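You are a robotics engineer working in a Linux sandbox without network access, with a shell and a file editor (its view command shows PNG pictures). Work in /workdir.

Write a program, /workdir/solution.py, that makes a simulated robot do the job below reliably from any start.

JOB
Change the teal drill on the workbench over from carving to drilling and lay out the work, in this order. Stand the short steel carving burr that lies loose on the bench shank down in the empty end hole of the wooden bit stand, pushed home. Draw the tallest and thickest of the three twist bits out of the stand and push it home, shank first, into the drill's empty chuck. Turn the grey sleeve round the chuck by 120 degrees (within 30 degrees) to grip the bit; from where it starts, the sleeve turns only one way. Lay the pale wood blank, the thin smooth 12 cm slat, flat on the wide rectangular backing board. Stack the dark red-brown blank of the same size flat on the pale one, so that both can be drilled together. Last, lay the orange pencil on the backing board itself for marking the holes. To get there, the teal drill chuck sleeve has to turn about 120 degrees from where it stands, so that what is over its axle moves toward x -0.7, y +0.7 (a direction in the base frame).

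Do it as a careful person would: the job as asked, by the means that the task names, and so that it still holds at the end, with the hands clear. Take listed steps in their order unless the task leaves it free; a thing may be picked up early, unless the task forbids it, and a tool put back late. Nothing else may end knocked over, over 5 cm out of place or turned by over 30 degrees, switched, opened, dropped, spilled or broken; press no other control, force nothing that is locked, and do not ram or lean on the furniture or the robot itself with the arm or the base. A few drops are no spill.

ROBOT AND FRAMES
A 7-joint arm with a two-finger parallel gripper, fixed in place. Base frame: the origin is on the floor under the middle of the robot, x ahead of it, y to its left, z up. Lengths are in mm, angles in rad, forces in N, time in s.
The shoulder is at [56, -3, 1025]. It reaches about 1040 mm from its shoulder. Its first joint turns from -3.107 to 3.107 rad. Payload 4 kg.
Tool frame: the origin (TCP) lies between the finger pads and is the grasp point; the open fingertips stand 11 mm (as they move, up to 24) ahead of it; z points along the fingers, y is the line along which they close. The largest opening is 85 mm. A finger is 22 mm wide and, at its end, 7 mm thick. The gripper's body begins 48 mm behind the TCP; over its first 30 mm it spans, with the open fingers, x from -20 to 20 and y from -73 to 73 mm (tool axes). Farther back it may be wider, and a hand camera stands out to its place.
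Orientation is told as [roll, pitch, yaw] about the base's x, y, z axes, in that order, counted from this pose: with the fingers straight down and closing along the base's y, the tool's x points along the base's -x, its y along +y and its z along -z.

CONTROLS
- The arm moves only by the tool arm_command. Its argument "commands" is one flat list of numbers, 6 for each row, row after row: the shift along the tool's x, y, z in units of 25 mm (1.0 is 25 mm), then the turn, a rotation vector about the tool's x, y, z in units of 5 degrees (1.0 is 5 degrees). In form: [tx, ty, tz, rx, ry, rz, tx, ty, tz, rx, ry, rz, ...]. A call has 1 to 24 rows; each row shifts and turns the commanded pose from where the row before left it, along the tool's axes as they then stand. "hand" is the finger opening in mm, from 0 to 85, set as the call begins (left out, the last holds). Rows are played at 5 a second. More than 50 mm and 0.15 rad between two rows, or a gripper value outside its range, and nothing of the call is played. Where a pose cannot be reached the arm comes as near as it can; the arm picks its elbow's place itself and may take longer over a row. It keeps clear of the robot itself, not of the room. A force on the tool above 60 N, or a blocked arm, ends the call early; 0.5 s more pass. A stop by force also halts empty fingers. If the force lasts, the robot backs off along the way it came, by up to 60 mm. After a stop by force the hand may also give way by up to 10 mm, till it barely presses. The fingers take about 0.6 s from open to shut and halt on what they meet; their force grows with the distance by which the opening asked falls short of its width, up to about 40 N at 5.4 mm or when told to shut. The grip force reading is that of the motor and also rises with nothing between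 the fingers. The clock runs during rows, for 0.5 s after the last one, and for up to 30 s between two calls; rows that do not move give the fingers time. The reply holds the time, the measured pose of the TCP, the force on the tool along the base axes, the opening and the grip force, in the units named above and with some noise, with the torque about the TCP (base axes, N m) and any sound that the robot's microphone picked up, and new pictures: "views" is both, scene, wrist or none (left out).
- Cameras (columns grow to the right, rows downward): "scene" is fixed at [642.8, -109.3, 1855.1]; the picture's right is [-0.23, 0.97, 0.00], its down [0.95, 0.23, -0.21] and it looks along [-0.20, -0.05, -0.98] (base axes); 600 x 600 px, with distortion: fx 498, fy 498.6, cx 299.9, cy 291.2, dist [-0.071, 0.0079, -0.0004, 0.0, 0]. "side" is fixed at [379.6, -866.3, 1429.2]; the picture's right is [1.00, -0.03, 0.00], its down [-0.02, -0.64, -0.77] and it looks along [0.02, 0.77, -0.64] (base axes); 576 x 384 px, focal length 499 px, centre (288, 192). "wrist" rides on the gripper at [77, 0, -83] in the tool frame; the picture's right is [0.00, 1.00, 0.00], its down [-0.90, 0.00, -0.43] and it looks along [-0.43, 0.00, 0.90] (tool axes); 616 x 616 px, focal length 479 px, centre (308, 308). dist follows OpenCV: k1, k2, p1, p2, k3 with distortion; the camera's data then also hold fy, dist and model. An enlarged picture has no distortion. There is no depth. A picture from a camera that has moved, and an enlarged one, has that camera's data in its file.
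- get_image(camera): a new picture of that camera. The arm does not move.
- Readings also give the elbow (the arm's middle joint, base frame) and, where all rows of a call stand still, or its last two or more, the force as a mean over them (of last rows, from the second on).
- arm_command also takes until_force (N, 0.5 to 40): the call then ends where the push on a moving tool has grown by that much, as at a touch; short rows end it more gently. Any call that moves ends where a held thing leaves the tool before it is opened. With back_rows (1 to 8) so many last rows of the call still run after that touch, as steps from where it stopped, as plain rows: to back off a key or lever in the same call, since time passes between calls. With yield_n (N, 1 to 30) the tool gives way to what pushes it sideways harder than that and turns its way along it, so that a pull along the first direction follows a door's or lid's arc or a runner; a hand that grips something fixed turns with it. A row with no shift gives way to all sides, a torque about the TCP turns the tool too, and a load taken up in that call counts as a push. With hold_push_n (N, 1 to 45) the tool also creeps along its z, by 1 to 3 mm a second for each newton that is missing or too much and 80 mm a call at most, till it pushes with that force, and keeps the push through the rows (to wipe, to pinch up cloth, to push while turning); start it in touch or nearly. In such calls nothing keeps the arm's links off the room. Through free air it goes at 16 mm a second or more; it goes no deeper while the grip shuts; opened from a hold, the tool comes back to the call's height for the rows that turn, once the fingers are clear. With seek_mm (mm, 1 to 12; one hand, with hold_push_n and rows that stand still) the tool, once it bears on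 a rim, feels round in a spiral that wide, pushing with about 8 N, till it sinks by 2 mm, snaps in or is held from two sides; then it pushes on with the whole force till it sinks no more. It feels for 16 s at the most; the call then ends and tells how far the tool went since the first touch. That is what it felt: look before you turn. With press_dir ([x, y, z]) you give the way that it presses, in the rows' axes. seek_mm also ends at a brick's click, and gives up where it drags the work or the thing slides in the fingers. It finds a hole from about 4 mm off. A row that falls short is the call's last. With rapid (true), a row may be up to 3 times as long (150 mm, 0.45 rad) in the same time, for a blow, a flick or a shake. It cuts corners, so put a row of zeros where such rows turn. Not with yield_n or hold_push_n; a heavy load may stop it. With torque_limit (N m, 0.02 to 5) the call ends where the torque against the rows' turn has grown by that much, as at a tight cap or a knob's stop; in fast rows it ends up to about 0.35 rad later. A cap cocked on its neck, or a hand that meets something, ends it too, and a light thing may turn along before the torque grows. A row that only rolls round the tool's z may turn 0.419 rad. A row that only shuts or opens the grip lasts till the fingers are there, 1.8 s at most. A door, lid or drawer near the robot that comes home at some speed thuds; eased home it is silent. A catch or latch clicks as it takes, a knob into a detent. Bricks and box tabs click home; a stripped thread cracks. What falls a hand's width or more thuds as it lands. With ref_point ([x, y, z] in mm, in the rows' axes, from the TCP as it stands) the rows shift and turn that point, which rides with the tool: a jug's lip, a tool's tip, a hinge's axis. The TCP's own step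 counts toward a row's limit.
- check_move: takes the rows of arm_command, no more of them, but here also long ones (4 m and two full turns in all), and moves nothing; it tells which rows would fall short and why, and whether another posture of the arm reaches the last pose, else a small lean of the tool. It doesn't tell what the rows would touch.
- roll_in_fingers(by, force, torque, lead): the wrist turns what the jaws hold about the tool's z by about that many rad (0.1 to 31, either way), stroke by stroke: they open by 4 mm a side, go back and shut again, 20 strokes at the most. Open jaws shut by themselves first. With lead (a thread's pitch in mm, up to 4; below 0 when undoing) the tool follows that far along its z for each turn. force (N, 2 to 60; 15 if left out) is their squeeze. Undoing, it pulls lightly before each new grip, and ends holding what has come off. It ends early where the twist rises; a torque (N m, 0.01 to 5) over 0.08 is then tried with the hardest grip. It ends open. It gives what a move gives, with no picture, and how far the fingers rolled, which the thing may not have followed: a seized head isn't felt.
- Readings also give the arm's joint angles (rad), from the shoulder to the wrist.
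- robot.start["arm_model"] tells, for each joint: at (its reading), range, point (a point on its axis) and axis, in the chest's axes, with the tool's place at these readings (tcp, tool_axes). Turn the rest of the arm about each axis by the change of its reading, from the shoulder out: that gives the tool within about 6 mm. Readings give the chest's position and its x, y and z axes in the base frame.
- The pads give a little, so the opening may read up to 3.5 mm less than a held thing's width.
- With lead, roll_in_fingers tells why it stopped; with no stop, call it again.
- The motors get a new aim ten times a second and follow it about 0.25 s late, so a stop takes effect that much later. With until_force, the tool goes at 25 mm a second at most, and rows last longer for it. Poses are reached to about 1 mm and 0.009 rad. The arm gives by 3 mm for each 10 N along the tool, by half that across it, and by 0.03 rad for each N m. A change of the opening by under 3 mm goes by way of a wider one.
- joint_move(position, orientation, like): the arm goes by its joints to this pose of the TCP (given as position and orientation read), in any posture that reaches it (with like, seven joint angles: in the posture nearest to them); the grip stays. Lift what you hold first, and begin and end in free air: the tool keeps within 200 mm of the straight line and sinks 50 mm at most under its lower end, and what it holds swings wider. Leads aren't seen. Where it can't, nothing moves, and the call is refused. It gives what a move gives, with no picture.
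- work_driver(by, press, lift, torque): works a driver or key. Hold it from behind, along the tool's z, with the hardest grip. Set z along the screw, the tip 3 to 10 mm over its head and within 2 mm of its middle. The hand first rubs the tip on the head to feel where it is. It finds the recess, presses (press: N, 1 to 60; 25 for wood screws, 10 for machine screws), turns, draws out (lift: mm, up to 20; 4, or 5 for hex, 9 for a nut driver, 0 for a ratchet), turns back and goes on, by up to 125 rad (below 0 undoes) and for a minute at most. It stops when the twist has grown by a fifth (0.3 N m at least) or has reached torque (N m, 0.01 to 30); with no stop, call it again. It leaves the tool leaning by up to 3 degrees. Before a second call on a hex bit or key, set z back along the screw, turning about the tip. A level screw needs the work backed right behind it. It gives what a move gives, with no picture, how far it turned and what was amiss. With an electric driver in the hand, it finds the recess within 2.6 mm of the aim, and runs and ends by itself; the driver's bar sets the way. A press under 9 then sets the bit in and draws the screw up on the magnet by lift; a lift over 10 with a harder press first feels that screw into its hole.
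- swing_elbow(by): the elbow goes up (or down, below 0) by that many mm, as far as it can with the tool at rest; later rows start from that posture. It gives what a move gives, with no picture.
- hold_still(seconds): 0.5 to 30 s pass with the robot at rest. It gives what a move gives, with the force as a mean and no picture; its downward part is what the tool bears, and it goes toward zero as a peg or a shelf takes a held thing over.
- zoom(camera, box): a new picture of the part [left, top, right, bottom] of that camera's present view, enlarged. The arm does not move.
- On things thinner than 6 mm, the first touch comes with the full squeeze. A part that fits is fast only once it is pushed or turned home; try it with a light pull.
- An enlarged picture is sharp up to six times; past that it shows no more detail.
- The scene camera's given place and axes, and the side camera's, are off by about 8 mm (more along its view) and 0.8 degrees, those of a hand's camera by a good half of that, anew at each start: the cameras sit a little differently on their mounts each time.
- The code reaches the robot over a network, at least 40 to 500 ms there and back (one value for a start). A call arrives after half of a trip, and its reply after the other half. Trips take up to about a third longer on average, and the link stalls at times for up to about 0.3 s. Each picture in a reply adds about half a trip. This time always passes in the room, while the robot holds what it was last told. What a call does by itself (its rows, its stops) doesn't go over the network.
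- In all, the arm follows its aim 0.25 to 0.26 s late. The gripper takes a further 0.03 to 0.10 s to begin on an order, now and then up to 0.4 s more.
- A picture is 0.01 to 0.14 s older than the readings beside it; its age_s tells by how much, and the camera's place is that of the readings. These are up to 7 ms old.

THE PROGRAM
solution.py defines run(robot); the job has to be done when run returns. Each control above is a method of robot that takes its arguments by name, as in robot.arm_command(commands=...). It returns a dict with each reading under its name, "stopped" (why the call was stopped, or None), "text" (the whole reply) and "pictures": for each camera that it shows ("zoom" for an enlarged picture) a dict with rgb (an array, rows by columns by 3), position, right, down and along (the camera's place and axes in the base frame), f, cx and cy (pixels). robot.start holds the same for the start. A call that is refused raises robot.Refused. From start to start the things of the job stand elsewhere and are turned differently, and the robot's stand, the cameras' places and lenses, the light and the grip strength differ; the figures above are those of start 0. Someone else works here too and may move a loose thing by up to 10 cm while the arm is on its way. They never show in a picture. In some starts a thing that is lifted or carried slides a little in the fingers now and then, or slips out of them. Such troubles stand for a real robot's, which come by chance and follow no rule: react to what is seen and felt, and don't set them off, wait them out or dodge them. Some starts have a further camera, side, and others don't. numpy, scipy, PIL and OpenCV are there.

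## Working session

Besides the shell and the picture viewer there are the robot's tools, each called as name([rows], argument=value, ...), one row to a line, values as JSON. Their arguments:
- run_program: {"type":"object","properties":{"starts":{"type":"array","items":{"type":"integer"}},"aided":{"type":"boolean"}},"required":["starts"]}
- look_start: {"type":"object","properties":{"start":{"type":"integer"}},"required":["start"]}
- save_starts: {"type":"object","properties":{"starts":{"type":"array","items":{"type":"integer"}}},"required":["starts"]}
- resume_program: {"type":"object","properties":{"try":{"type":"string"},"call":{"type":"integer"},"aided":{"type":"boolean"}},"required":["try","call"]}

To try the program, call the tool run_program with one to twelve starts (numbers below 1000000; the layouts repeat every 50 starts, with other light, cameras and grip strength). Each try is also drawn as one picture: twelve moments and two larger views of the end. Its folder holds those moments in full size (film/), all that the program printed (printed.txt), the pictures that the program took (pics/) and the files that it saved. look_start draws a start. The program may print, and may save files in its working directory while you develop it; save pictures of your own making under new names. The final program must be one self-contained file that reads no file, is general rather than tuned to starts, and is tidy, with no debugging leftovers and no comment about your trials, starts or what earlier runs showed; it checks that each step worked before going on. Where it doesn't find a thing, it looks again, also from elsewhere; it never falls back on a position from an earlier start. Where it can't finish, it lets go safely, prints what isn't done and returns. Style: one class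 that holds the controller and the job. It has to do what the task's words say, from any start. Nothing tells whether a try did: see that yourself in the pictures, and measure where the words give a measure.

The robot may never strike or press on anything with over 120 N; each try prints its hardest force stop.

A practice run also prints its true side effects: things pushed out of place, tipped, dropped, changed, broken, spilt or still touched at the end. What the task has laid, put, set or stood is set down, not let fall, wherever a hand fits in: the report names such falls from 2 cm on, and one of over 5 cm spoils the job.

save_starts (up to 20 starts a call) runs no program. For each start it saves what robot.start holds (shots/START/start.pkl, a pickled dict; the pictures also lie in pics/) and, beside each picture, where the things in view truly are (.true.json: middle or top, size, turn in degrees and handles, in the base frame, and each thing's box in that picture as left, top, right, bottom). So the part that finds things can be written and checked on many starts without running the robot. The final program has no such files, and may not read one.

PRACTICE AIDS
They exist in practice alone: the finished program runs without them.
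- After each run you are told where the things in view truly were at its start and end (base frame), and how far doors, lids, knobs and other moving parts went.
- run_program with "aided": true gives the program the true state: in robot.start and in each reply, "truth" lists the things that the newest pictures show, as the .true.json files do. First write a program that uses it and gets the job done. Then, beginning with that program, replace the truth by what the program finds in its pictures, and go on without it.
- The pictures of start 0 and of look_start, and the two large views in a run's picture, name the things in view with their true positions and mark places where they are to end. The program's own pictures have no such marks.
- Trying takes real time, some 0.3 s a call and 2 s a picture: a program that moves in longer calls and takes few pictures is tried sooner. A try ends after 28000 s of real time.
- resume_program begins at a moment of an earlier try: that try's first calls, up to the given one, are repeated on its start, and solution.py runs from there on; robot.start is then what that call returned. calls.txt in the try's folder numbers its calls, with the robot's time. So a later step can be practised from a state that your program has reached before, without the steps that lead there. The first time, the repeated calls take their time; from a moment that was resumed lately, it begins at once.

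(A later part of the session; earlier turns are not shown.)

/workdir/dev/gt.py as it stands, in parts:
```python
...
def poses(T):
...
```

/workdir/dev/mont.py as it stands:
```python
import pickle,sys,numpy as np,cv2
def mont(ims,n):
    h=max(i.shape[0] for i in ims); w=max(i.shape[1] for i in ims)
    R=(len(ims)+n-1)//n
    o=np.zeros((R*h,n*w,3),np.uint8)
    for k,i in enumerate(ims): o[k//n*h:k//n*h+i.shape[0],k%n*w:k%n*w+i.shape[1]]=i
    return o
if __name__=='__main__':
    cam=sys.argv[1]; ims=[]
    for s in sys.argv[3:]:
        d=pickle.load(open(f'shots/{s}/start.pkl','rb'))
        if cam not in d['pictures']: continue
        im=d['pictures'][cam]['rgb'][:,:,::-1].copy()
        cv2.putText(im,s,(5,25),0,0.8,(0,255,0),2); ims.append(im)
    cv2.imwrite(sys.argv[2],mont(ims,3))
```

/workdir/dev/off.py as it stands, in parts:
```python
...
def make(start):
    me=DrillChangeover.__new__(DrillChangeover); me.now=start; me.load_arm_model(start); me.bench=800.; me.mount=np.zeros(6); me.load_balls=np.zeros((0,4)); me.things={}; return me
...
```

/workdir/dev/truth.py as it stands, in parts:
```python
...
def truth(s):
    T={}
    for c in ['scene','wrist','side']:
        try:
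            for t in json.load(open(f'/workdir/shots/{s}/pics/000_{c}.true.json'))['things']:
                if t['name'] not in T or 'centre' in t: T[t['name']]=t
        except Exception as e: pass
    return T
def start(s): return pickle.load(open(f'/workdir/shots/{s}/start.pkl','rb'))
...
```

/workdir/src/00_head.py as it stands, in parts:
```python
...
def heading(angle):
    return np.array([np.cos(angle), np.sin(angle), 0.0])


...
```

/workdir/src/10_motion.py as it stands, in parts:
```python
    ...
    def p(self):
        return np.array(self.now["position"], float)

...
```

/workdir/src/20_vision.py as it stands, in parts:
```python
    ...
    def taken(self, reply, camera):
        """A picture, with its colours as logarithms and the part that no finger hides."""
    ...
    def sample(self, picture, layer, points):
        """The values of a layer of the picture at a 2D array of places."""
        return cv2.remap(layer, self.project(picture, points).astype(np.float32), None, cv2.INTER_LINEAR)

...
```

```bash
cd /workdir/dev && ls && cat e6.py devbase.py
```

```text
base.py
cal1.py
cal2.py
ctl.py
devbase.py
e1.py
e2.py
e3.py
e4.py
e5.py
e6.py
find1.py
find2.py
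find3.py
gt.py
ik.py
kin.py
m.py
mont.py
off.py
rec.py
scene_test.py
truth.py
CAM=np.array([76.6,0,-84.2]); TILT=25.5*DEG
def run(robot):
    robot=Spy(robot)
    s=DrillChangeover(); s.robot=robot; s.now=robot.start; s.load_arm_model(robot.start); s.aim=s.p,s.R; s.bench=800.; s.load_balls=np.zeros((0,4))
    try: job(s,robot)
    finally: robot.save()
def view(P,dist,az,lean=0):
    e=heading(az); R=frame(-Z*np.cos(TILT-lean)+e*np.sin(TILT-lean),e)
    along=R@[-np.sin(TILT),0,np.cos(TILT)]
    return P-along*dist-R@CAM,R
def job(s,robot):
    T={t['name']:t for t in robot.start['truth']}
    def P(n):
        for x in robot.log[::-1]:
            for t in x[2].get('truth',[]):
                if t['name']==n: T[n]=t; return np.array(t.get('centre',t.get('top')))
    def snap(tag,name=None,box=None):
        s.shift(Z*0,rest=1,views='wrist'); print('SNAP',tag)
        if name:
            robot.truth(name); c=P(name); print('INHAND',tag,name,s.R.T@(c-s.p),T[name].get('tilt'),T[name].get('yaw'))
        if box: robot.zoom(camera='wrist',box=box)
    u=-unit(T['teal drill chuck sleeve']['axis']); v=np.cross(Z,u)
    b=P('carving burr'); h=P('fourth stand hole'); c=P('teal drill chuck mouth')
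    def look(Q,dist,lean=0):
        poses,=s.easiest([(0,[view(Q,dist,az,lean)]) for az in np.arange(0,360,30)*DEG]); s.approach(poses)
    mid=h*[1,1,0]+Z*800+u*20
    az0=np.arctan2(*(mid-s.shoulder)[1::-1])
    views=[view(mid,290,az0+a*DEG,l*DEG) for a,l in ((-80,0),(-80,30),(0,25),(0,0),(80,0),(80,30))]
    s.approach(views)
    for x in views: s.move(*x,rest=1,views='wrist'); print('SNAP cal')
    look(c*[1,1,0]+Z*835,200); snap('chuck',box=[198,198,418,418])
    look(b,200); snap('burr',box=[198,198,418,418]); b=P('carving burr')
    d=-v*np.cos(np.radians(2))-u*np.sin(np.radians(2))
    plans=[]
    for a in (15,12,9,6):
        R=frame(d*np.sin(a*DEG)-Z*np.cos(a*DEG),-d); corner=b-26*d+17*d; corner[2]=800.3; p=corner-R@[11,0,24]
        plans.append(((15-a)*0.4,[(p+Z*40,R),(p,R)],a*DEG))
    poses,a=s.easiest(plans); print('tilt',a/DEG); p,R=poses[1]
    s.approach(poses); s.grip(20); snap('preburr'); b2=P('carving burr'); print('moved',b2-b)
    s.settle(p+Z*4,within=1)
    s.feel(-Z*7,2.5)
    s.grip(0)
    end=s.R.T@(b+26*d-s.p); BB=[228,300,388,460]
    snap('gripped','carving burr',BB)
    s.shift(Z*60,step=15); snap('lifted','carving burr',BB)
    plans=[]
    for az in range(90,181,10):
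        e=u*np.cos(az*DEG)+v*np.sin(az*DEG)
        R=frame(-e*np.cos(a)-Z*np.sin(a),Z); plans.append((0,[(h+Z*z-R@end,R) for z in (40,0)],az))
    poses,az=s.easiest(plans); print(az)
    s.approach(poses); p0,R=poses[1]
    snap('over','carving burr',BB)
    s.settle(p0+Z*29,within=0.8)
    s.feel(-Z*15,3)
    s.grip(16); snap('released','carving burr')
    s.shift(-level(R[:,2])*25+Z*10)
    a=50*DEG
    g=h+u*28+Z*(98-14)
    plans=[]
    for az in range(90,181,10):
        e=u*np.cos(az*DEG)+v*np.sin(az*DEG)
        R=frame(-e*np.cos(a)-Z*np.sin(a),-Z); p=g-R@[0,0,12]; plans.append((0,[(p-R[:,2]*50,R),(p,R),(p+Z*50,R)],az))
    poses,az=s.easiest(plans); print(az)
    s.approach(poses); p,R=poses[1]
    s.grip(20); snap('prebit')
    s.settle(p,within=1)
    s.grip(0); BB=[133,130,483,480]
    snap('gripped','thick drill bit',BB)
    end=s.R.T@(h+u*28-s.p)
    s.shift(Z*45,step=6); snap('lifted','thick drill bit',BB)
    s.load_balls=np.array([[*end,5]])
    plans=[]
    for roll in (0,-10,-20,-30):
        R=turn(u*roll*DEG)@frame(-u*np.sin(a)-Z*np.cos(a),-u); p0=c-R@end
        plans.append((-roll*0.02,[(p0+u*50+Z*40,R),(p0+u*50,R),(p0,R)]))
    poses,=s.easiest(plans); p0,R=poses[2]
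    s.approach(poses); snap('above','thick drill bit',BB)
    s.move(*poses[1]); snap('front','thick drill bit',BB); robot.zoom(camera='wrist',box=[258,130,368,240])
    s.settle(p0+u*40,within=0.8)
    s.feel(-u*45,3,step=1.2); snap('in','thick drill bit')
    s.grip(20); s.shift(-s.R[:,2]*30); s.load_balls=np.zeros((0,4)); snap('released','thick drill bit'); s.grip(56)
    g=P('teal drill chuck sleeve')+u*3
    plans=[]
    for pitch in (30,45,55):
        R0=frame(-u*np.sin(pitch*DEG)-Z*np.cos(pitch*DEG),-u)
        ps=[(g-12*(Q:=turn(u*r*DEG)@R0)[:,2],Q) for r in (0,-30)]
        plans.append((pitch*0.03,[(ps[0][0]+Z*50,R0)]+ps))
    poses,=s.easiest(plans); s.approach(poses); snap('presleeve')
    for k in range(4):
        s.move(*poses[1],step=10,rest=1); s.grip(0)
        if k==0: snap('sleeve0')
        s.move(*poses[2],step=1.5,rest=1)
        if k==0: snap('sleeve1')
        s.grip(54)
    s.move(*poses[1]); s.move(*poses[0]); snap('sleeve done','thick drill bit'); robot.truth('teal drill chuck sleeve','teal drill')
    s.grip(85); s.rise()
    B=P('backing board'); B[2]=822
    look(B,330); snap('board')
    for name,z0,z1,goal in (('pale wood blank',809,831,B-u*60),('dark wood blank',809,849,B-u*60),('orange pencil',803,825,B+u*90)):
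        robot.get_image(camera='scene')
        Q=P(name); e=heading(T[name]['yaw']*DEG)
        plans=[]
        for sg in (1,-1):
            for a in (0,15,30,-15,-30):
                R=turn(np.cross(Z,e)*a*DEG)@frame(-Z,e*sg); p=Q*[1,1,0]+Z*(801+np.abs(np.sin(a*DEG))*11)-R[:,2]*(24 if 'pencil' in name else 22)
                plans.append((abs(a)*0.3,[(p+Z*90,R),(p,R)]))
        poses,=s.easiest(plans); s.approach(poses); snap('pre '+name); print('moved',P(name)-Q)
        s.grip(25 if 'pencil' in name else 70)
        s.move(poses[1][0]+Z*12); s.feel(-Z*12,4,step=2); s.grip(0); snap('gripped',name)
        off=s.R.T@(Q-s.p); Rg=s.R
        s.shift(Z*60,step=15); snap('lifted',name); s.load_balls=np.array([[0,0,20,30.]])
        plans=[]
        for sg in (1,-1):
            ang=np.arctan2(*(u*sg)[1::-1])-np.arctan2(e[1],e[0]); R=turn(Z*ang)@Rg; p=goal*[1,1,0]+Z*z1-R@off
            plans.append((0,[(p+Z*25,R),(p,R)]))
        poses,=s.easiest(plans); s.approach(poses); snap('over',name)
        s.move(poses[1][0]+Z*5); s.feel(-Z*10,3); s.grip(25 if 'pencil' in name else 65); s.shift(Z*70); snap('laid',name); s.load_balls=np.zeros((0,4))
    s.rise()

import pickle
np.set_printoptions(precision=2,suppress=True,linewidth=200)
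KEYS=('time_s','position','orientation','contact_force','wrist_torque','width','gripper_force','joint angles','elbow','chest position','chest axes')
class Spy:
    def __init__(s,robot): s.robot=robot; s.start=robot.start; s.Refused=robot.Refused; s.log=[('start',{},robot.start)]
    def __getattr__(s,name):
        def f(**k):
            try: r=getattr(s.robot,name)(**k)
            except s.Refused as e:
                print('REFUSED',name,e); raise
            s.log.append((name,k,r))
            if 'position' in r:
                extra=[l[:150] for l in r['text'].split('\n') if l.split(':')[0] not in KEYS and not l.startswith(('joints allow','stopped in row','mean '))]
                o={a:(np.round(b,2).tolist() if a=='press_dir' else b) for a,b in k.items() if a not in('commands','position','orientation','like')}
                print(f" #{len(s.log)-1} {r['time_s']} {name[:5]} {o or ''} {r['position']} F{r.get('mean force',r['contact_force'])} T{r['wrist_torque']} w{r['width']}/{r['gripper_force']}", (r['stopped'] or '')[:40], extra or '', r['joint angles'] if name=='joint_move' else '')
            return r
        return f
    def truth(s,*names):
        T={t['name']:t for t in s.log[-1][2].get('truth',[])}
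        for n in names: print('    truth',n,{a:b for a,b in T.get(n,{}).items() if a in ('centre','tilt','yaw','now','foot_top_z')})
    def save(s):
        out=[]
        for n,k,r in s.log:
            r=dict(r); r['pictures']={c:{a:b for a,b in p.items() if a!='rgb'} for c,p in r.get('pictures',{}).items()}
            out.append((n,k,r))
        pickle.dump(out,open('log.pkl','wb'))
```

```bash
cd /workdir/dev && cat off.py rec.py gt.py scene_test.py; cat build* 2>/dev/null; ls ../runs
```

```text
"""Offline harness: the class without a robot."""
import sys,glob,time,pickle; sys.path.insert(0,'/workdir/dev')
import rec,gt,truth
from mont import mont
exec(''.join(open(f).read() for f in sorted(glob.glob('/workdir/src/*.py'))))
np.set_printoptions(precision=2,suppress=True,linewidth=200); cv2.setNumThreads(1)
def make(start):
    me=DrillChangeover.__new__(DrillChangeover); me.now=start; me.load_arm_model(start); me.bench=800.; me.mount=np.zeros(6); me.load_balls=np.zeros((0,4)); me.things={}; return me
def take(me,p):
    me.now=p['reply']; cam='scene' if p['cam']=='scene' else 'wrist'; return me.taken({'pictures':{cam:p}},cam)
def draw(me,pic,name,pose,im=None,col=(0,255,0)):
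    im=(pic['rgb'][...,::-1]*(.6+.4*pic['clear'][...,None])).astype(np.uint8).copy() if im is None else im
    for l in me.outline(name,(me.eye(pic)[0]-pose[0])@pose[1]):
        for x,y in me.project(pic,pose[0]+l@pose[1].T): cv2.circle(im,(int(round(x*16)),int(round(y*16))),12,col,-1,cv2.LINE_AA,4)
    return im
def err(pose,c,a,sym=True):
    R=turn(Z*a); d=np.degrees(np.arctan2(*(R.T@pose[1][:,0])[1::-1])); d=(d+90)%180-90 if sym else d
    return np.r_[R.T@(pose[0]-c),d,np.degrees(np.arcsin(pose[1][2,0]))]
"""Load pictures + log of a run."""
import json,glob,pickle,re,cv2,numpy as np,os
def pic(f):
    d=json.load(open(f[:-4]+'.json')); d={k:(np.array(v) if isinstance(v,list) else v) for k,v in d.items()}
    d['rgb']=cv2.imread(f)[...,::-1].copy(); d['file']=f; return d
def run(folder):
    L=pickle.load(open(folder+'/log.pkl','rb'))
    files=sorted(glob.glob(folder+'/pics/*.png'))
    files=[f for f in files if re.match(r'\d\d\d_(wrist|zoom|scene|side)\.png',os.path.basename(f))]
    P=[pic(f) for f in files]; out=[]
    for i,(n,k,r) in enumerate(L):
        for c,p in r.get('pictures',{}).items():
            for q in P:
                if 'i' not in q and q['file'].endswith(c+'.png') and np.allclose(q['position'],p['position'],atol=0.06) and abs(q['f']-p['f'])<0.06:
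                    q['i']=i; q['cam']=k.get('camera',c); q['reply']=r if 'position' in r else [x[2] for x in L[:i] if 'position' in x[2]][-1]; q['logged']=p; out.append(q); break
    return L,out
def truth(L,i,name):
    for n,k,r in L[:i+1][::-1]:
        for t in r.get('truth',[]):
            if t['name']==name: return t
"""Ground truth poses (centre, heading angle) from a truth list; for checking the finders only."""
import numpy as np
def poses(T):
    T={t['name']:t for t in T} if isinstance(T,list) else T
    pos=lambda n:np.array(T[n].get('centre',T[n].get('top')),float)
    out={}
    for k,n in (('pale','pale wood blank'),('dark','dark wood blank'),('pencil','orange pencil')):
        if n in T: out[k]=pos(n),np.radians(T[n]['yaw'])
    if 'backing board' in T:
        B=pos('backing board'); a=np.radians(T['backing board']['yaw']+90*(T['backing board']['size'][0]<200)); u=np.array([np.cos(a),np.sin(a),0])
        for n in ('teal drill chuck mouth','fourth stand hole','thick drill bit','teal drill chuck sleeve'):
            if n in T:
                if (B-pos(n))@u<0: u=-u; a+=np.pi
                break
        v=np.array([-u[1],u[0],0]); at=lambda x,y,z:np.r_[(B+u*x+v*y)[:2],z]
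        out['board']=B,a; out['stand']=at(-270,130,834),a; out['chuck']=at(-459,6,835),a
        out['burr']=(pos('carving burr') if 'carving burr' in T else at(-410,206,803)),a+np.radians(88)
    return out
import sys; sys.path.insert(0,'/workdir/dev')
from off import *
N={'pale':'pale blank','dark':'dark blank','chuck':'drill'}
for kind in sys.argv[1:]:
    rows=[];t=time.time()
    for s in range(40):
        st=truth.start(s); me=make(st); p=me.taken(st,'scene'); G=gt.poses(truth.truth(s)); c,a=G[kind]
        if kind=='chuck': c=c-heading(a)*43
        u=heading(G['board'][1]); v=np.cross(Z,u)
        mid=p['position']+p['along']*(800-p['position'][2])/p['along'][2]
        out=me.search(p,N.get(kind,kind),mid,660)
        good=[o for o in out if np.linalg.norm((o[1][0]-c)[:2])<40]; bad=[o for o in out if np.linalg.norm((o[1][0]-c)[:2])>=40]+[(0,(c,))]
        g=good[0][0] if good else 0; rows.append((g,bad[0][0])); d=bad[0][1][0]-G['board'][0]
        if g<bad[0][0]*1.3: print(kind,s,'good %.2f bad %.2f at'%(g,bad[0][0]),int(d@u),int(d@v),flush=True)
    rows=np.array(rows); print(kind,'good',np.percentile(rows[:,0],[0,10,50,90]),'bad',np.percentile(rows[:,1],[10,50,90,100]),'%.1fs'%((time.time()-t)/40),flush=True)
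003_start2
004_start2
005_start2
006_start2
007_start2
008_start2
009_start0
009_start3
009_start36
009_start39
009_start4
009_start6
```

View /workdir/start0/pics/000_scene.png

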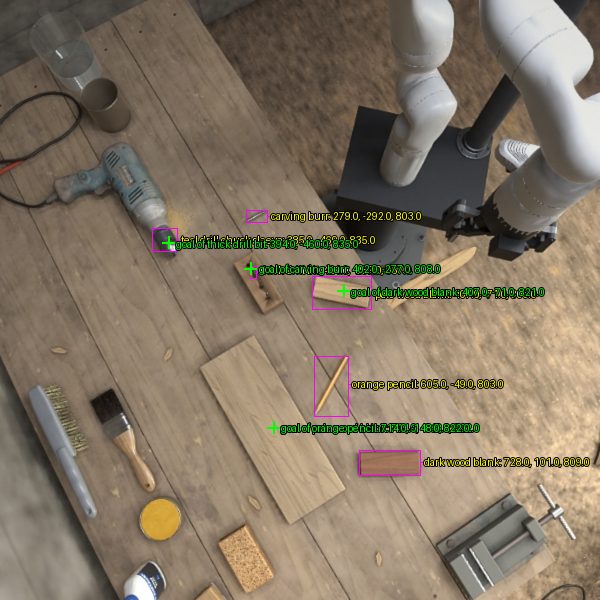

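```bash
cd /workdir/dev && export OMP_NUM_THREADS=1 OPENBLAS_NUM_THREADS=1 && (timeout 500 python3 scene_test.py chuck > /tmp/chuck.txt 2>&1 & timeout 500 python3 scene_test.py pale > /tmp/pale.txt 2>&1 & wait); cat /tmp/chuck.txt /tmp/pale.txt; cat truth.py mont.py
```

```text
chuck 1 good 0.15 bad 0.15 at 394 283
chuck 8 good 0.17 bad 0.17 at -168 -380
chuck 13 good 0.24 bad 0.25 at -397 -443
chuck 17 good 0.21 bad 0.17 at -310 681
pale 22 good 0.23 bad 0.23 at 124 47
pale 27 good 0.20 bad 0.24 at 115 44
pale 31 good 0.27 bad 0.21 at -135 58
pale good [0.2  0.33 0.68 0.81] bad [0.22 0.23 0.25 0.27] 1.4s
import json,pickle,numpy as np
def truth(s):
    T={}
    for c in ['scene','wrist','side']:
        try:
            for t in json.load(open(f'/workdir/shots/{s}/pics/000_{c}.true.json'))['things']:
                if t['name'] not in T or 'centre' in t: T[t['name']]=t
        except Exception as e: pass
    return T
def start(s): return pickle.load(open(f'/workdir/shots/{s}/start.pkl','rb'))
def pos(t): return np.array(t.get('centre',t.get('top')))
import pickle,sys,numpy as np,cv2
def mont(ims,n):
    h=max(i.shape[0] for i in ims); w=max(i.shape[1] for i in ims)
    R=(len(ims)+n-1)//n
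    o=np.zeros((R*h,n*w,3),np.uint8)
    for k,i in enumerate(ims): o[k//n*h:k//n*h+i.shape[0],k%n*w:k%n*w+i.shape[1]]=i
    return o
if __name__=='__main__':
    cam=sys.argv[1]; ims=[]
    for s in sys.argv[3:]:
        d=pickle.load(open(f'shots/{s}/start.pkl','rb'))
        if cam not in d['pictures']: continue
        im=d['pictures'][cam]['rgb'][:,:,::-1].copy()
        cv2.putText(im,s,(5,25),0,0.8,(0,255,0),2); ims.append(im)
    cv2.imwrite(sys.argv[2],mont(ims,3))
```

```bash
cd /workdir/dev && export OMP_NUM_THREADS=1 && cat > ortho.py <<'EOF'
import sys; sys.path.insert(0,'/workdir/dev')
from off import *
ims=[]
for s in map(int,sys.argv[1:]):
    st=truth.start(s); me=make(st); p=me.taken(st,'scene'); G=gt.poses(truth.truth(s)); B,a=G['board']; u=heading(a); v=np.cross(Z,u)
    U,V=np.meshgrid(np.arange(-900,700,2.),np.arange(750,-450,-2.))
    pts=B*[1,1,0]+Z*800+U[...,None]*u+V[...,None]*v
    im=me.sample(p,p['rgb'],pts)[...,::-1].copy()
    for x in range(-800,700,200): cv2.line(im,((x+900)//2,0),((x+900)//2,600),(0,255,0),1); cv2.putText(im,str(x),((x+900)//2,595),0,.4,(0,255,255),1)
    for y in range(-400,700,200): cv2.line(im,(0,(750-y)//2),(800,(750-y)//2),(0,255,0),1); cv2.putText(im,str(y),(0,(750-y)//2),0,.4,(0,255,255),1)
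    d=me.shoulder-B; cv2.circle(im,(int(d@u+900)//2,int(750-d@v)//2),6,(0,0,255),-1)
    ims.append(im)
cv2.imwrite('/tmp/v/o.png',mont(ims,2))
EOF
mkdir -p /tmp/v; python3 ortho.py 0 3 4 39; for s in 0 3 4 6 36 39; do echo == $s; grep -E '^(tilt|[0-9]+$)|truth teal' ../runs/009_start$s/printed.txt | cut -c1-200; done; python3 -c "
import truth
for t in truth.truth(0).values(): print(t)
"
```

```text
== 0
tilt 14.999999999999998
180
180
    truth teal drill chuck sleeve {'centre': [385.0, -469.0, 835.0], 'now': 118.7}
    truth teal drill {'centre': [340.0, -620.0, 827.0], 'yaw': 44.0, 'tilt': 6, 'foot_top_z': [779.0, 874.0]}
== 3
tilt 14.999999999999998
180
180
    truth teal drill chuck sleeve {'centre': [-9.0, -654.0, 835.0], 'now': 121.1}
    truth teal drill {'centre': [-148.0, -729.0, 827.0], 'yaw': 0.0, 'tilt': 6, 'foot_top_z': [779.0, 874.0]}
== 4
== 6
tilt 14.999999999999998
180
180
    truth teal drill chuck sleeve {'centre': [41.0, -555.0, 835.0], 'now': 120.2}
    truth teal drill {'centre': [-98.0, -629.0, 827.0], 'yaw': -1.0, 'tilt': 6, 'foot_top_z': [779.0, 874.0]}
== 36
tilt 12.0
180
180
    truth teal drill chuck sleeve {'centre': [654.0, -9.0, 835.0], 'now': 119.5}
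    truth teal drill {'centre': [729.0, -148.0, 827.0], 'yaw': 89.0, 'tilt': 6, 'foot_top_z': [779.0, 874.0]}
== 39
tilt 9.0
180
180
    truth teal drill chuck sleeve {'centre': [555.0, -59.0, 835.0], 'now': 119.3}
    truth teal drill {'centre': [629.0, -198.0, 827.0], 'yaw': 89.0, 'tilt': 6, 'foot_top_z': [779.0, 874.0]}
{'name': 'carving burr', 'centre': [279.0, -292.0, 803.0], 'size': [6.0, 6.0, 52.0], 'yaw': 73.0, 'tilt': 90, 'foot_top_z': [800.0, 806.0], 'box': [206, 251, 227, 269]}
{'name': 'fourth stand hole', 'top': [402.0, -277.0, 808.0], 'size': [9.0, 9.0], 'yaw': -45.0}
{'name': 'thick drill bit', 'centre': [421.0, -257.0, 857.0], 'size': [6.0, 6.0, 98.0], 'yaw': -135.0, 'tilt': 0, 'foot_top_z': [808.0, 906.0], 'box': [297, 197, 302, 231]}
{'name': 'teal drill chuck mouth', 'top': [394.0, -460.0, 835.0], 'size': [8.0, 8.0], 'yaw': 134.0}
{'name': 'teal drill chuck sleeve', 'centre': [385.0, -469.0, 835.0], 'handles': [[386.0, -468.0, 835.0]], 'moves': 'turns', 'axis': [-0.71, -0.71, 0.0], 'pivot': [386.0, -468.0, 835.0], 'now': 0.0, 'shut_open': [0.0, 240.0], 'box': [265, 315, 303, 355]}
{'name': 'pale wood blank', 'centre': [407.0, -71.0, 809.0], 'size': [120.0, 45.0, 18.0], 'yaw': 92.0, 'tilt': 0, 'foot_top_z': [800.0, 818.0], 'box': [275, 153, 301, 197]}
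{'name': 'backing board', 'top': [714.0, -148.0, 822.0], 'size': [120.0, 340.0], 'yaw': -45.0}
{'name': 'dark wood blank', 'centre': [728.0, 101.0, 809.0], 'size': [120.0, 45.0, 18.0], 'yaw': 105.0, 'tilt': 0, 'foot_top_z': [800.0, 818.0], 'box': [402, 108, 445, 144]}
{'name': 'orange pencil', 'centre': [605.0, -49.0, 803.0], 'size': [140.0, 8.0, 7.0], 'yaw': -16.0, 'tilt': 0, 'foot_top_z': [800.0, 807.0], 'box': [348, 161, 416, 173]}
```

View /tmp/v/o.png

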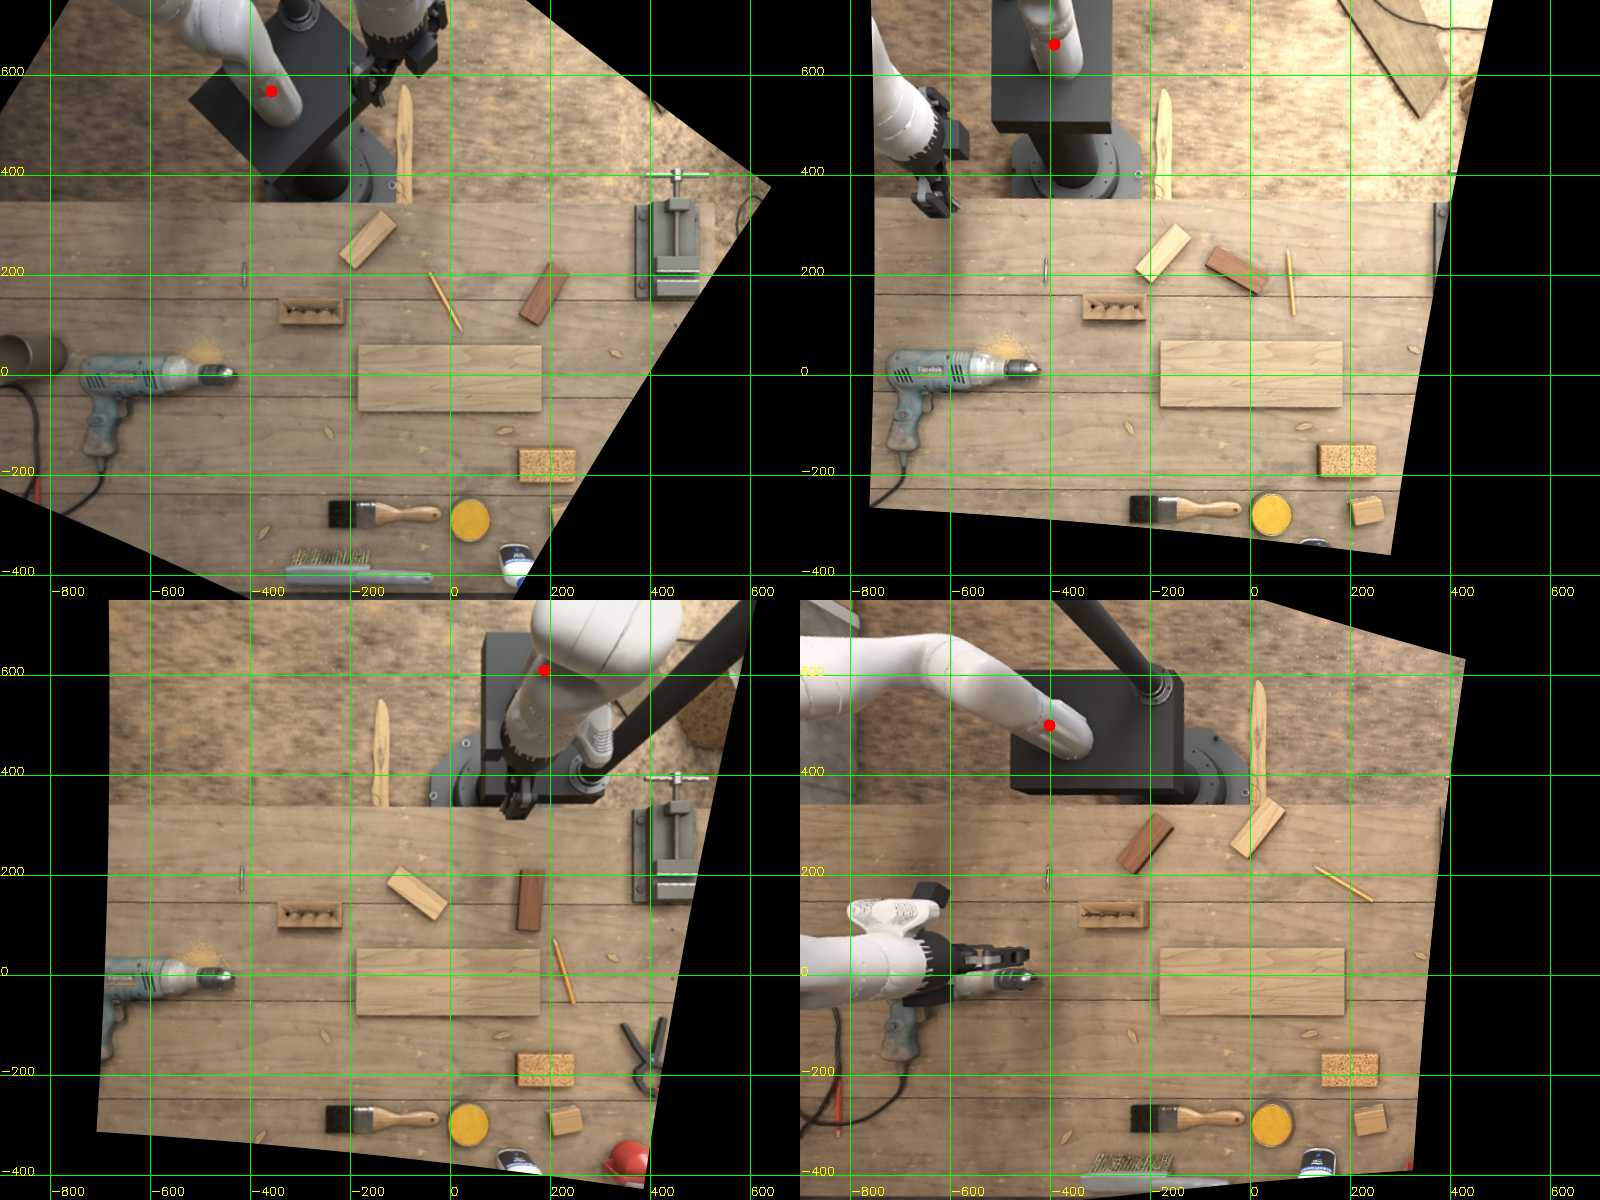

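```bash
cd /workdir && grep -n -A14 'SNAP presleeve' runs/009_start0/printed.txt | cut -c1-230; grep -n -B6 -A6 'SNAP in$' runs/009_start0/printed.txt | cut -c1-260; grep -n 'held thing' runs/009_start0/printed.txt | cut -c1-300; tail -5 runs/009_start4/printed.txt | cut -c1-200; python3 - <<'EOF'
import pickle
L=pickle.load(open('/workdir/runs/009_start0/log.pkl','rb'))
print(set(r.get('stopped') for n,k,r in L))
print(L[0][2].keys()); print(L[0][2]['arm_model']['range']); print(L[0][2]['pictures']['wrist'])
EOF
```

```text
119:SNAP presleeve
120- #85 166.8 arm_c  [392.7, -460.4, 842.8] F[0.0, 0.2, -0.9] T[0.01, -0.03, 0.0] w56.0/0.1   
121- #86 168.6 arm_c {'hand': 0.0} [393.1, -460.5, 843.1] F[0.01, 0.2, -0.04] T[0.02, 0.01, 0.01] w42.4/40.0   
122- #87 169.8 arm_c {'views': 'wrist'} [393.1, -460.5, 843.1] F[-0.28, 0.23, -0.24] T[0.01, 0.01, 0.01] w42.4/40.4   
123-SNAP sleeve0
124- #88 172.0 arm_c  [390.8, -458.0, 842.4] F[2.0, 0.5, 0.1] T[0.07, -0.15, -0.02] w42.4/39.5   
125- #89 173.2 arm_c {'views': 'wrist'} [390.8, -458.0, 842.4] F[2.6, 0.59, -0.11] T[0.12, -0.13, -0.05] w42.4/39.6   
126-SNAP sleeve1
127- #90 175.1 arm_c {'hand': 54.0} [390.4, -458.0, 842.3] F[0.35, -0.23, -0.13] T[0.01, -0.02, 0.01] w53.5/0.0   
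128- #91 177.2 arm_c  [393.0, -460.7, 842.9] F[-0.4, -0.1, -0.2] T[0.02, -0.03, -0.01] w53.5/0.0   
129- #92 179.0 arm_c {'hand': 0.0} [393.4, -460.7, 843.2] F[-0.02, -0.17, -0.1] T[-0.02, -0.03, 0.0] w41.7/40.0   
130- #93 181.0 arm_c  [390.4, -458.2, 842.3] F[2.2, -1.3, -0.3] T[0.13, -0.13, 0.01] w41.7/39.7   
131- #94 182.8 arm_c {'hand': 54.0} [389.3, -458.3, 842.3] F[0.4, -0.15, -0.01] T[-0.04, 0.02, 0.0] w54.3/0.0   
132- #95 184.8 arm_c  [393.1, -460.3, 842.9] F[-0.2, 0.5, -0.5] T[-0.05, 0.02, 0.0] w54.3/0.0   
133- #96 186.6 arm_c {'hand': 0.0} [393.5, -460.3, 842.9] F[1.39, 0.16, 0.04] T[0.0, 0.0, -0.01] w42.2/39.6   
99-INHAND front thick drill bit [22.32 -0.44 38.23] 90 41.0
100- #72 139.3 arm_c  [486.8, -365.3, 842.2] F[-0.2, 0.9, -0.4] T[0.03, -0.04, -0.01] w6.1/38.2   
101- #73 140.5 arm_c  [487.4, -366.2, 842.0] F[-0.7, 0.7, -0.3] T[0.02, 0.0, 0.02] w6.1/37.9   
102- #74 146.1 arm_c {'until_force': 3} [468.4, -386.2, 843.3] F[-0.6, 0.3, 0.2] T[0.02, -0.02, -0.13] w6.1/37.8   
103- #75 149.3 arm_c {'until_force': 3} [460.9, -394.5, 843.1] F[0.2, 0.5, 0.5] T[0.04, -0.06, -0.01] w6.1/37.8 stopped in row 12: the force on the tool  
104- #76 150.5 arm_c {'views': 'wrist'} [460.8, -394.4, 843.1] F[0.32, 0.19, -0.4] T[0.04, 0.0, -0.03] w6.1/38.0   
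105:SNAP in
106-    truth thick drill bit {'centre': [429.0, -425.0, 836.0], 'yaw': 35.0, 'tilt': 90, 'foot_top_z': [833.0, 839.0]}
107-INHAND in thick drill bit [22.91  0.91 38.37] 90 35.0
108- #77 152.5 arm_c {'hand': 20.0} [460.8, -394.4, 843.1] F[0.05, 0.23, -0.04] T[-0.02, -0.06, -0.03] w20.0/0.1   
109- #78 153.6 arm_c  [476.0, -378.4, 862.4] F[-0.1, 0.6, -1.7] T[-0.02, 0.01, -0.01] w20.0/0.0   
110- #79 154.8 arm_c {'views': 'wrist'} [476.3, -378.4, 862.5] F[-0.16, -0.06, -0.07] T[-0.02, -0.01, 0.01] w20.0/0.0   
111-SNAP released
202: #142 266.0 arm_c {'views': 'wrist'} [727.8, 101.0, 882.4] F[-0.1, 0.11, -0.06] T[-0.01, 0.02, -0.02] w0.0/31.4 stopped in row 2: the held thing left th  
    self.travel(poses)
    ~~~~~~~~~~~^^^^^^^
  File "solution.py", line 255, in travel
    raise RuntimeError("the arm finds no way there")
RuntimeError: the arm finds no way there
{None, "stopped in row 8: the force on the tool changed by as much as was asked; the commanded pose now lies on the row's line, as far along as the tool got", "stopped in row 11: the force on the tool changed by as much as was asked; the commanded pose now lies on the row's line, as far along as the tool got", "stopped in row 4: the force on the tool changed by as much as was asked; the commanded pose now lies on the row's line, as far along as the tool got", "stopped in row 12: the force on the tool changed by as much as was asked; the commanded pose now lies on the row's line, as far along as the tool got", 'stopped in row 2: the held thing left the tool; the commanded pose is now the measured one'}
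dict_keys(['stopped', 'text', 'time_s', 'position', 'orientation', 'contact_force', 'wrist_torque', 'width', 'gripper_force', 'joint angles', 'elbow', 'chest position', 'chest axes', 'truth', 'pictures', 'arm_model'])
[[-3.05433, 3.05433], [-2.19911, 2.19911], [-3.05433, 3.05433], [0.03491, 2.53073], [-3.05433, 3.05433], [-2.04204, 2.04204], [-3.05433, 3.05433]]
{'position': array([ 284.4,  104.3, 1240.8]), 'right': array([1.e-03, 1.e+00, 4.e-04]), 'down': array([ 0.9027, -0.0012,  0.4303]), 'along': array([ 0.4303, -0.    , -0.9027]), 'f': 479.4, 'cx': 308.0, 'cy': 308.0, 'age_s': 0.028}
```

```bash
cd /workdir && cut -c1-330 runs/009_start4/printed.txt | head -40; cat runs/009_start4/calls.txt | tail -15 | cut -c1-300
```

```text
Traceback (most recent call last):
  File "solution.py", line 292, in run
    try: job(s,robot)
         ~~~^^^^^^^^^
  File "solution.py", line 316, in job
    s.approach(views)
    ~~~~~~~~~~^^^^^^^
  File "solution.py", line 258, in approach
    self.travel(poses)
    ~~~~~~~~~~~^^^^^^^
  File "solution.py", line 255, in travel
    raise RuntimeError("the arm finds no way there")
RuntimeError: the arm finds no way therecat: runs/009_start4/calls.txt: No such file or directory
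```

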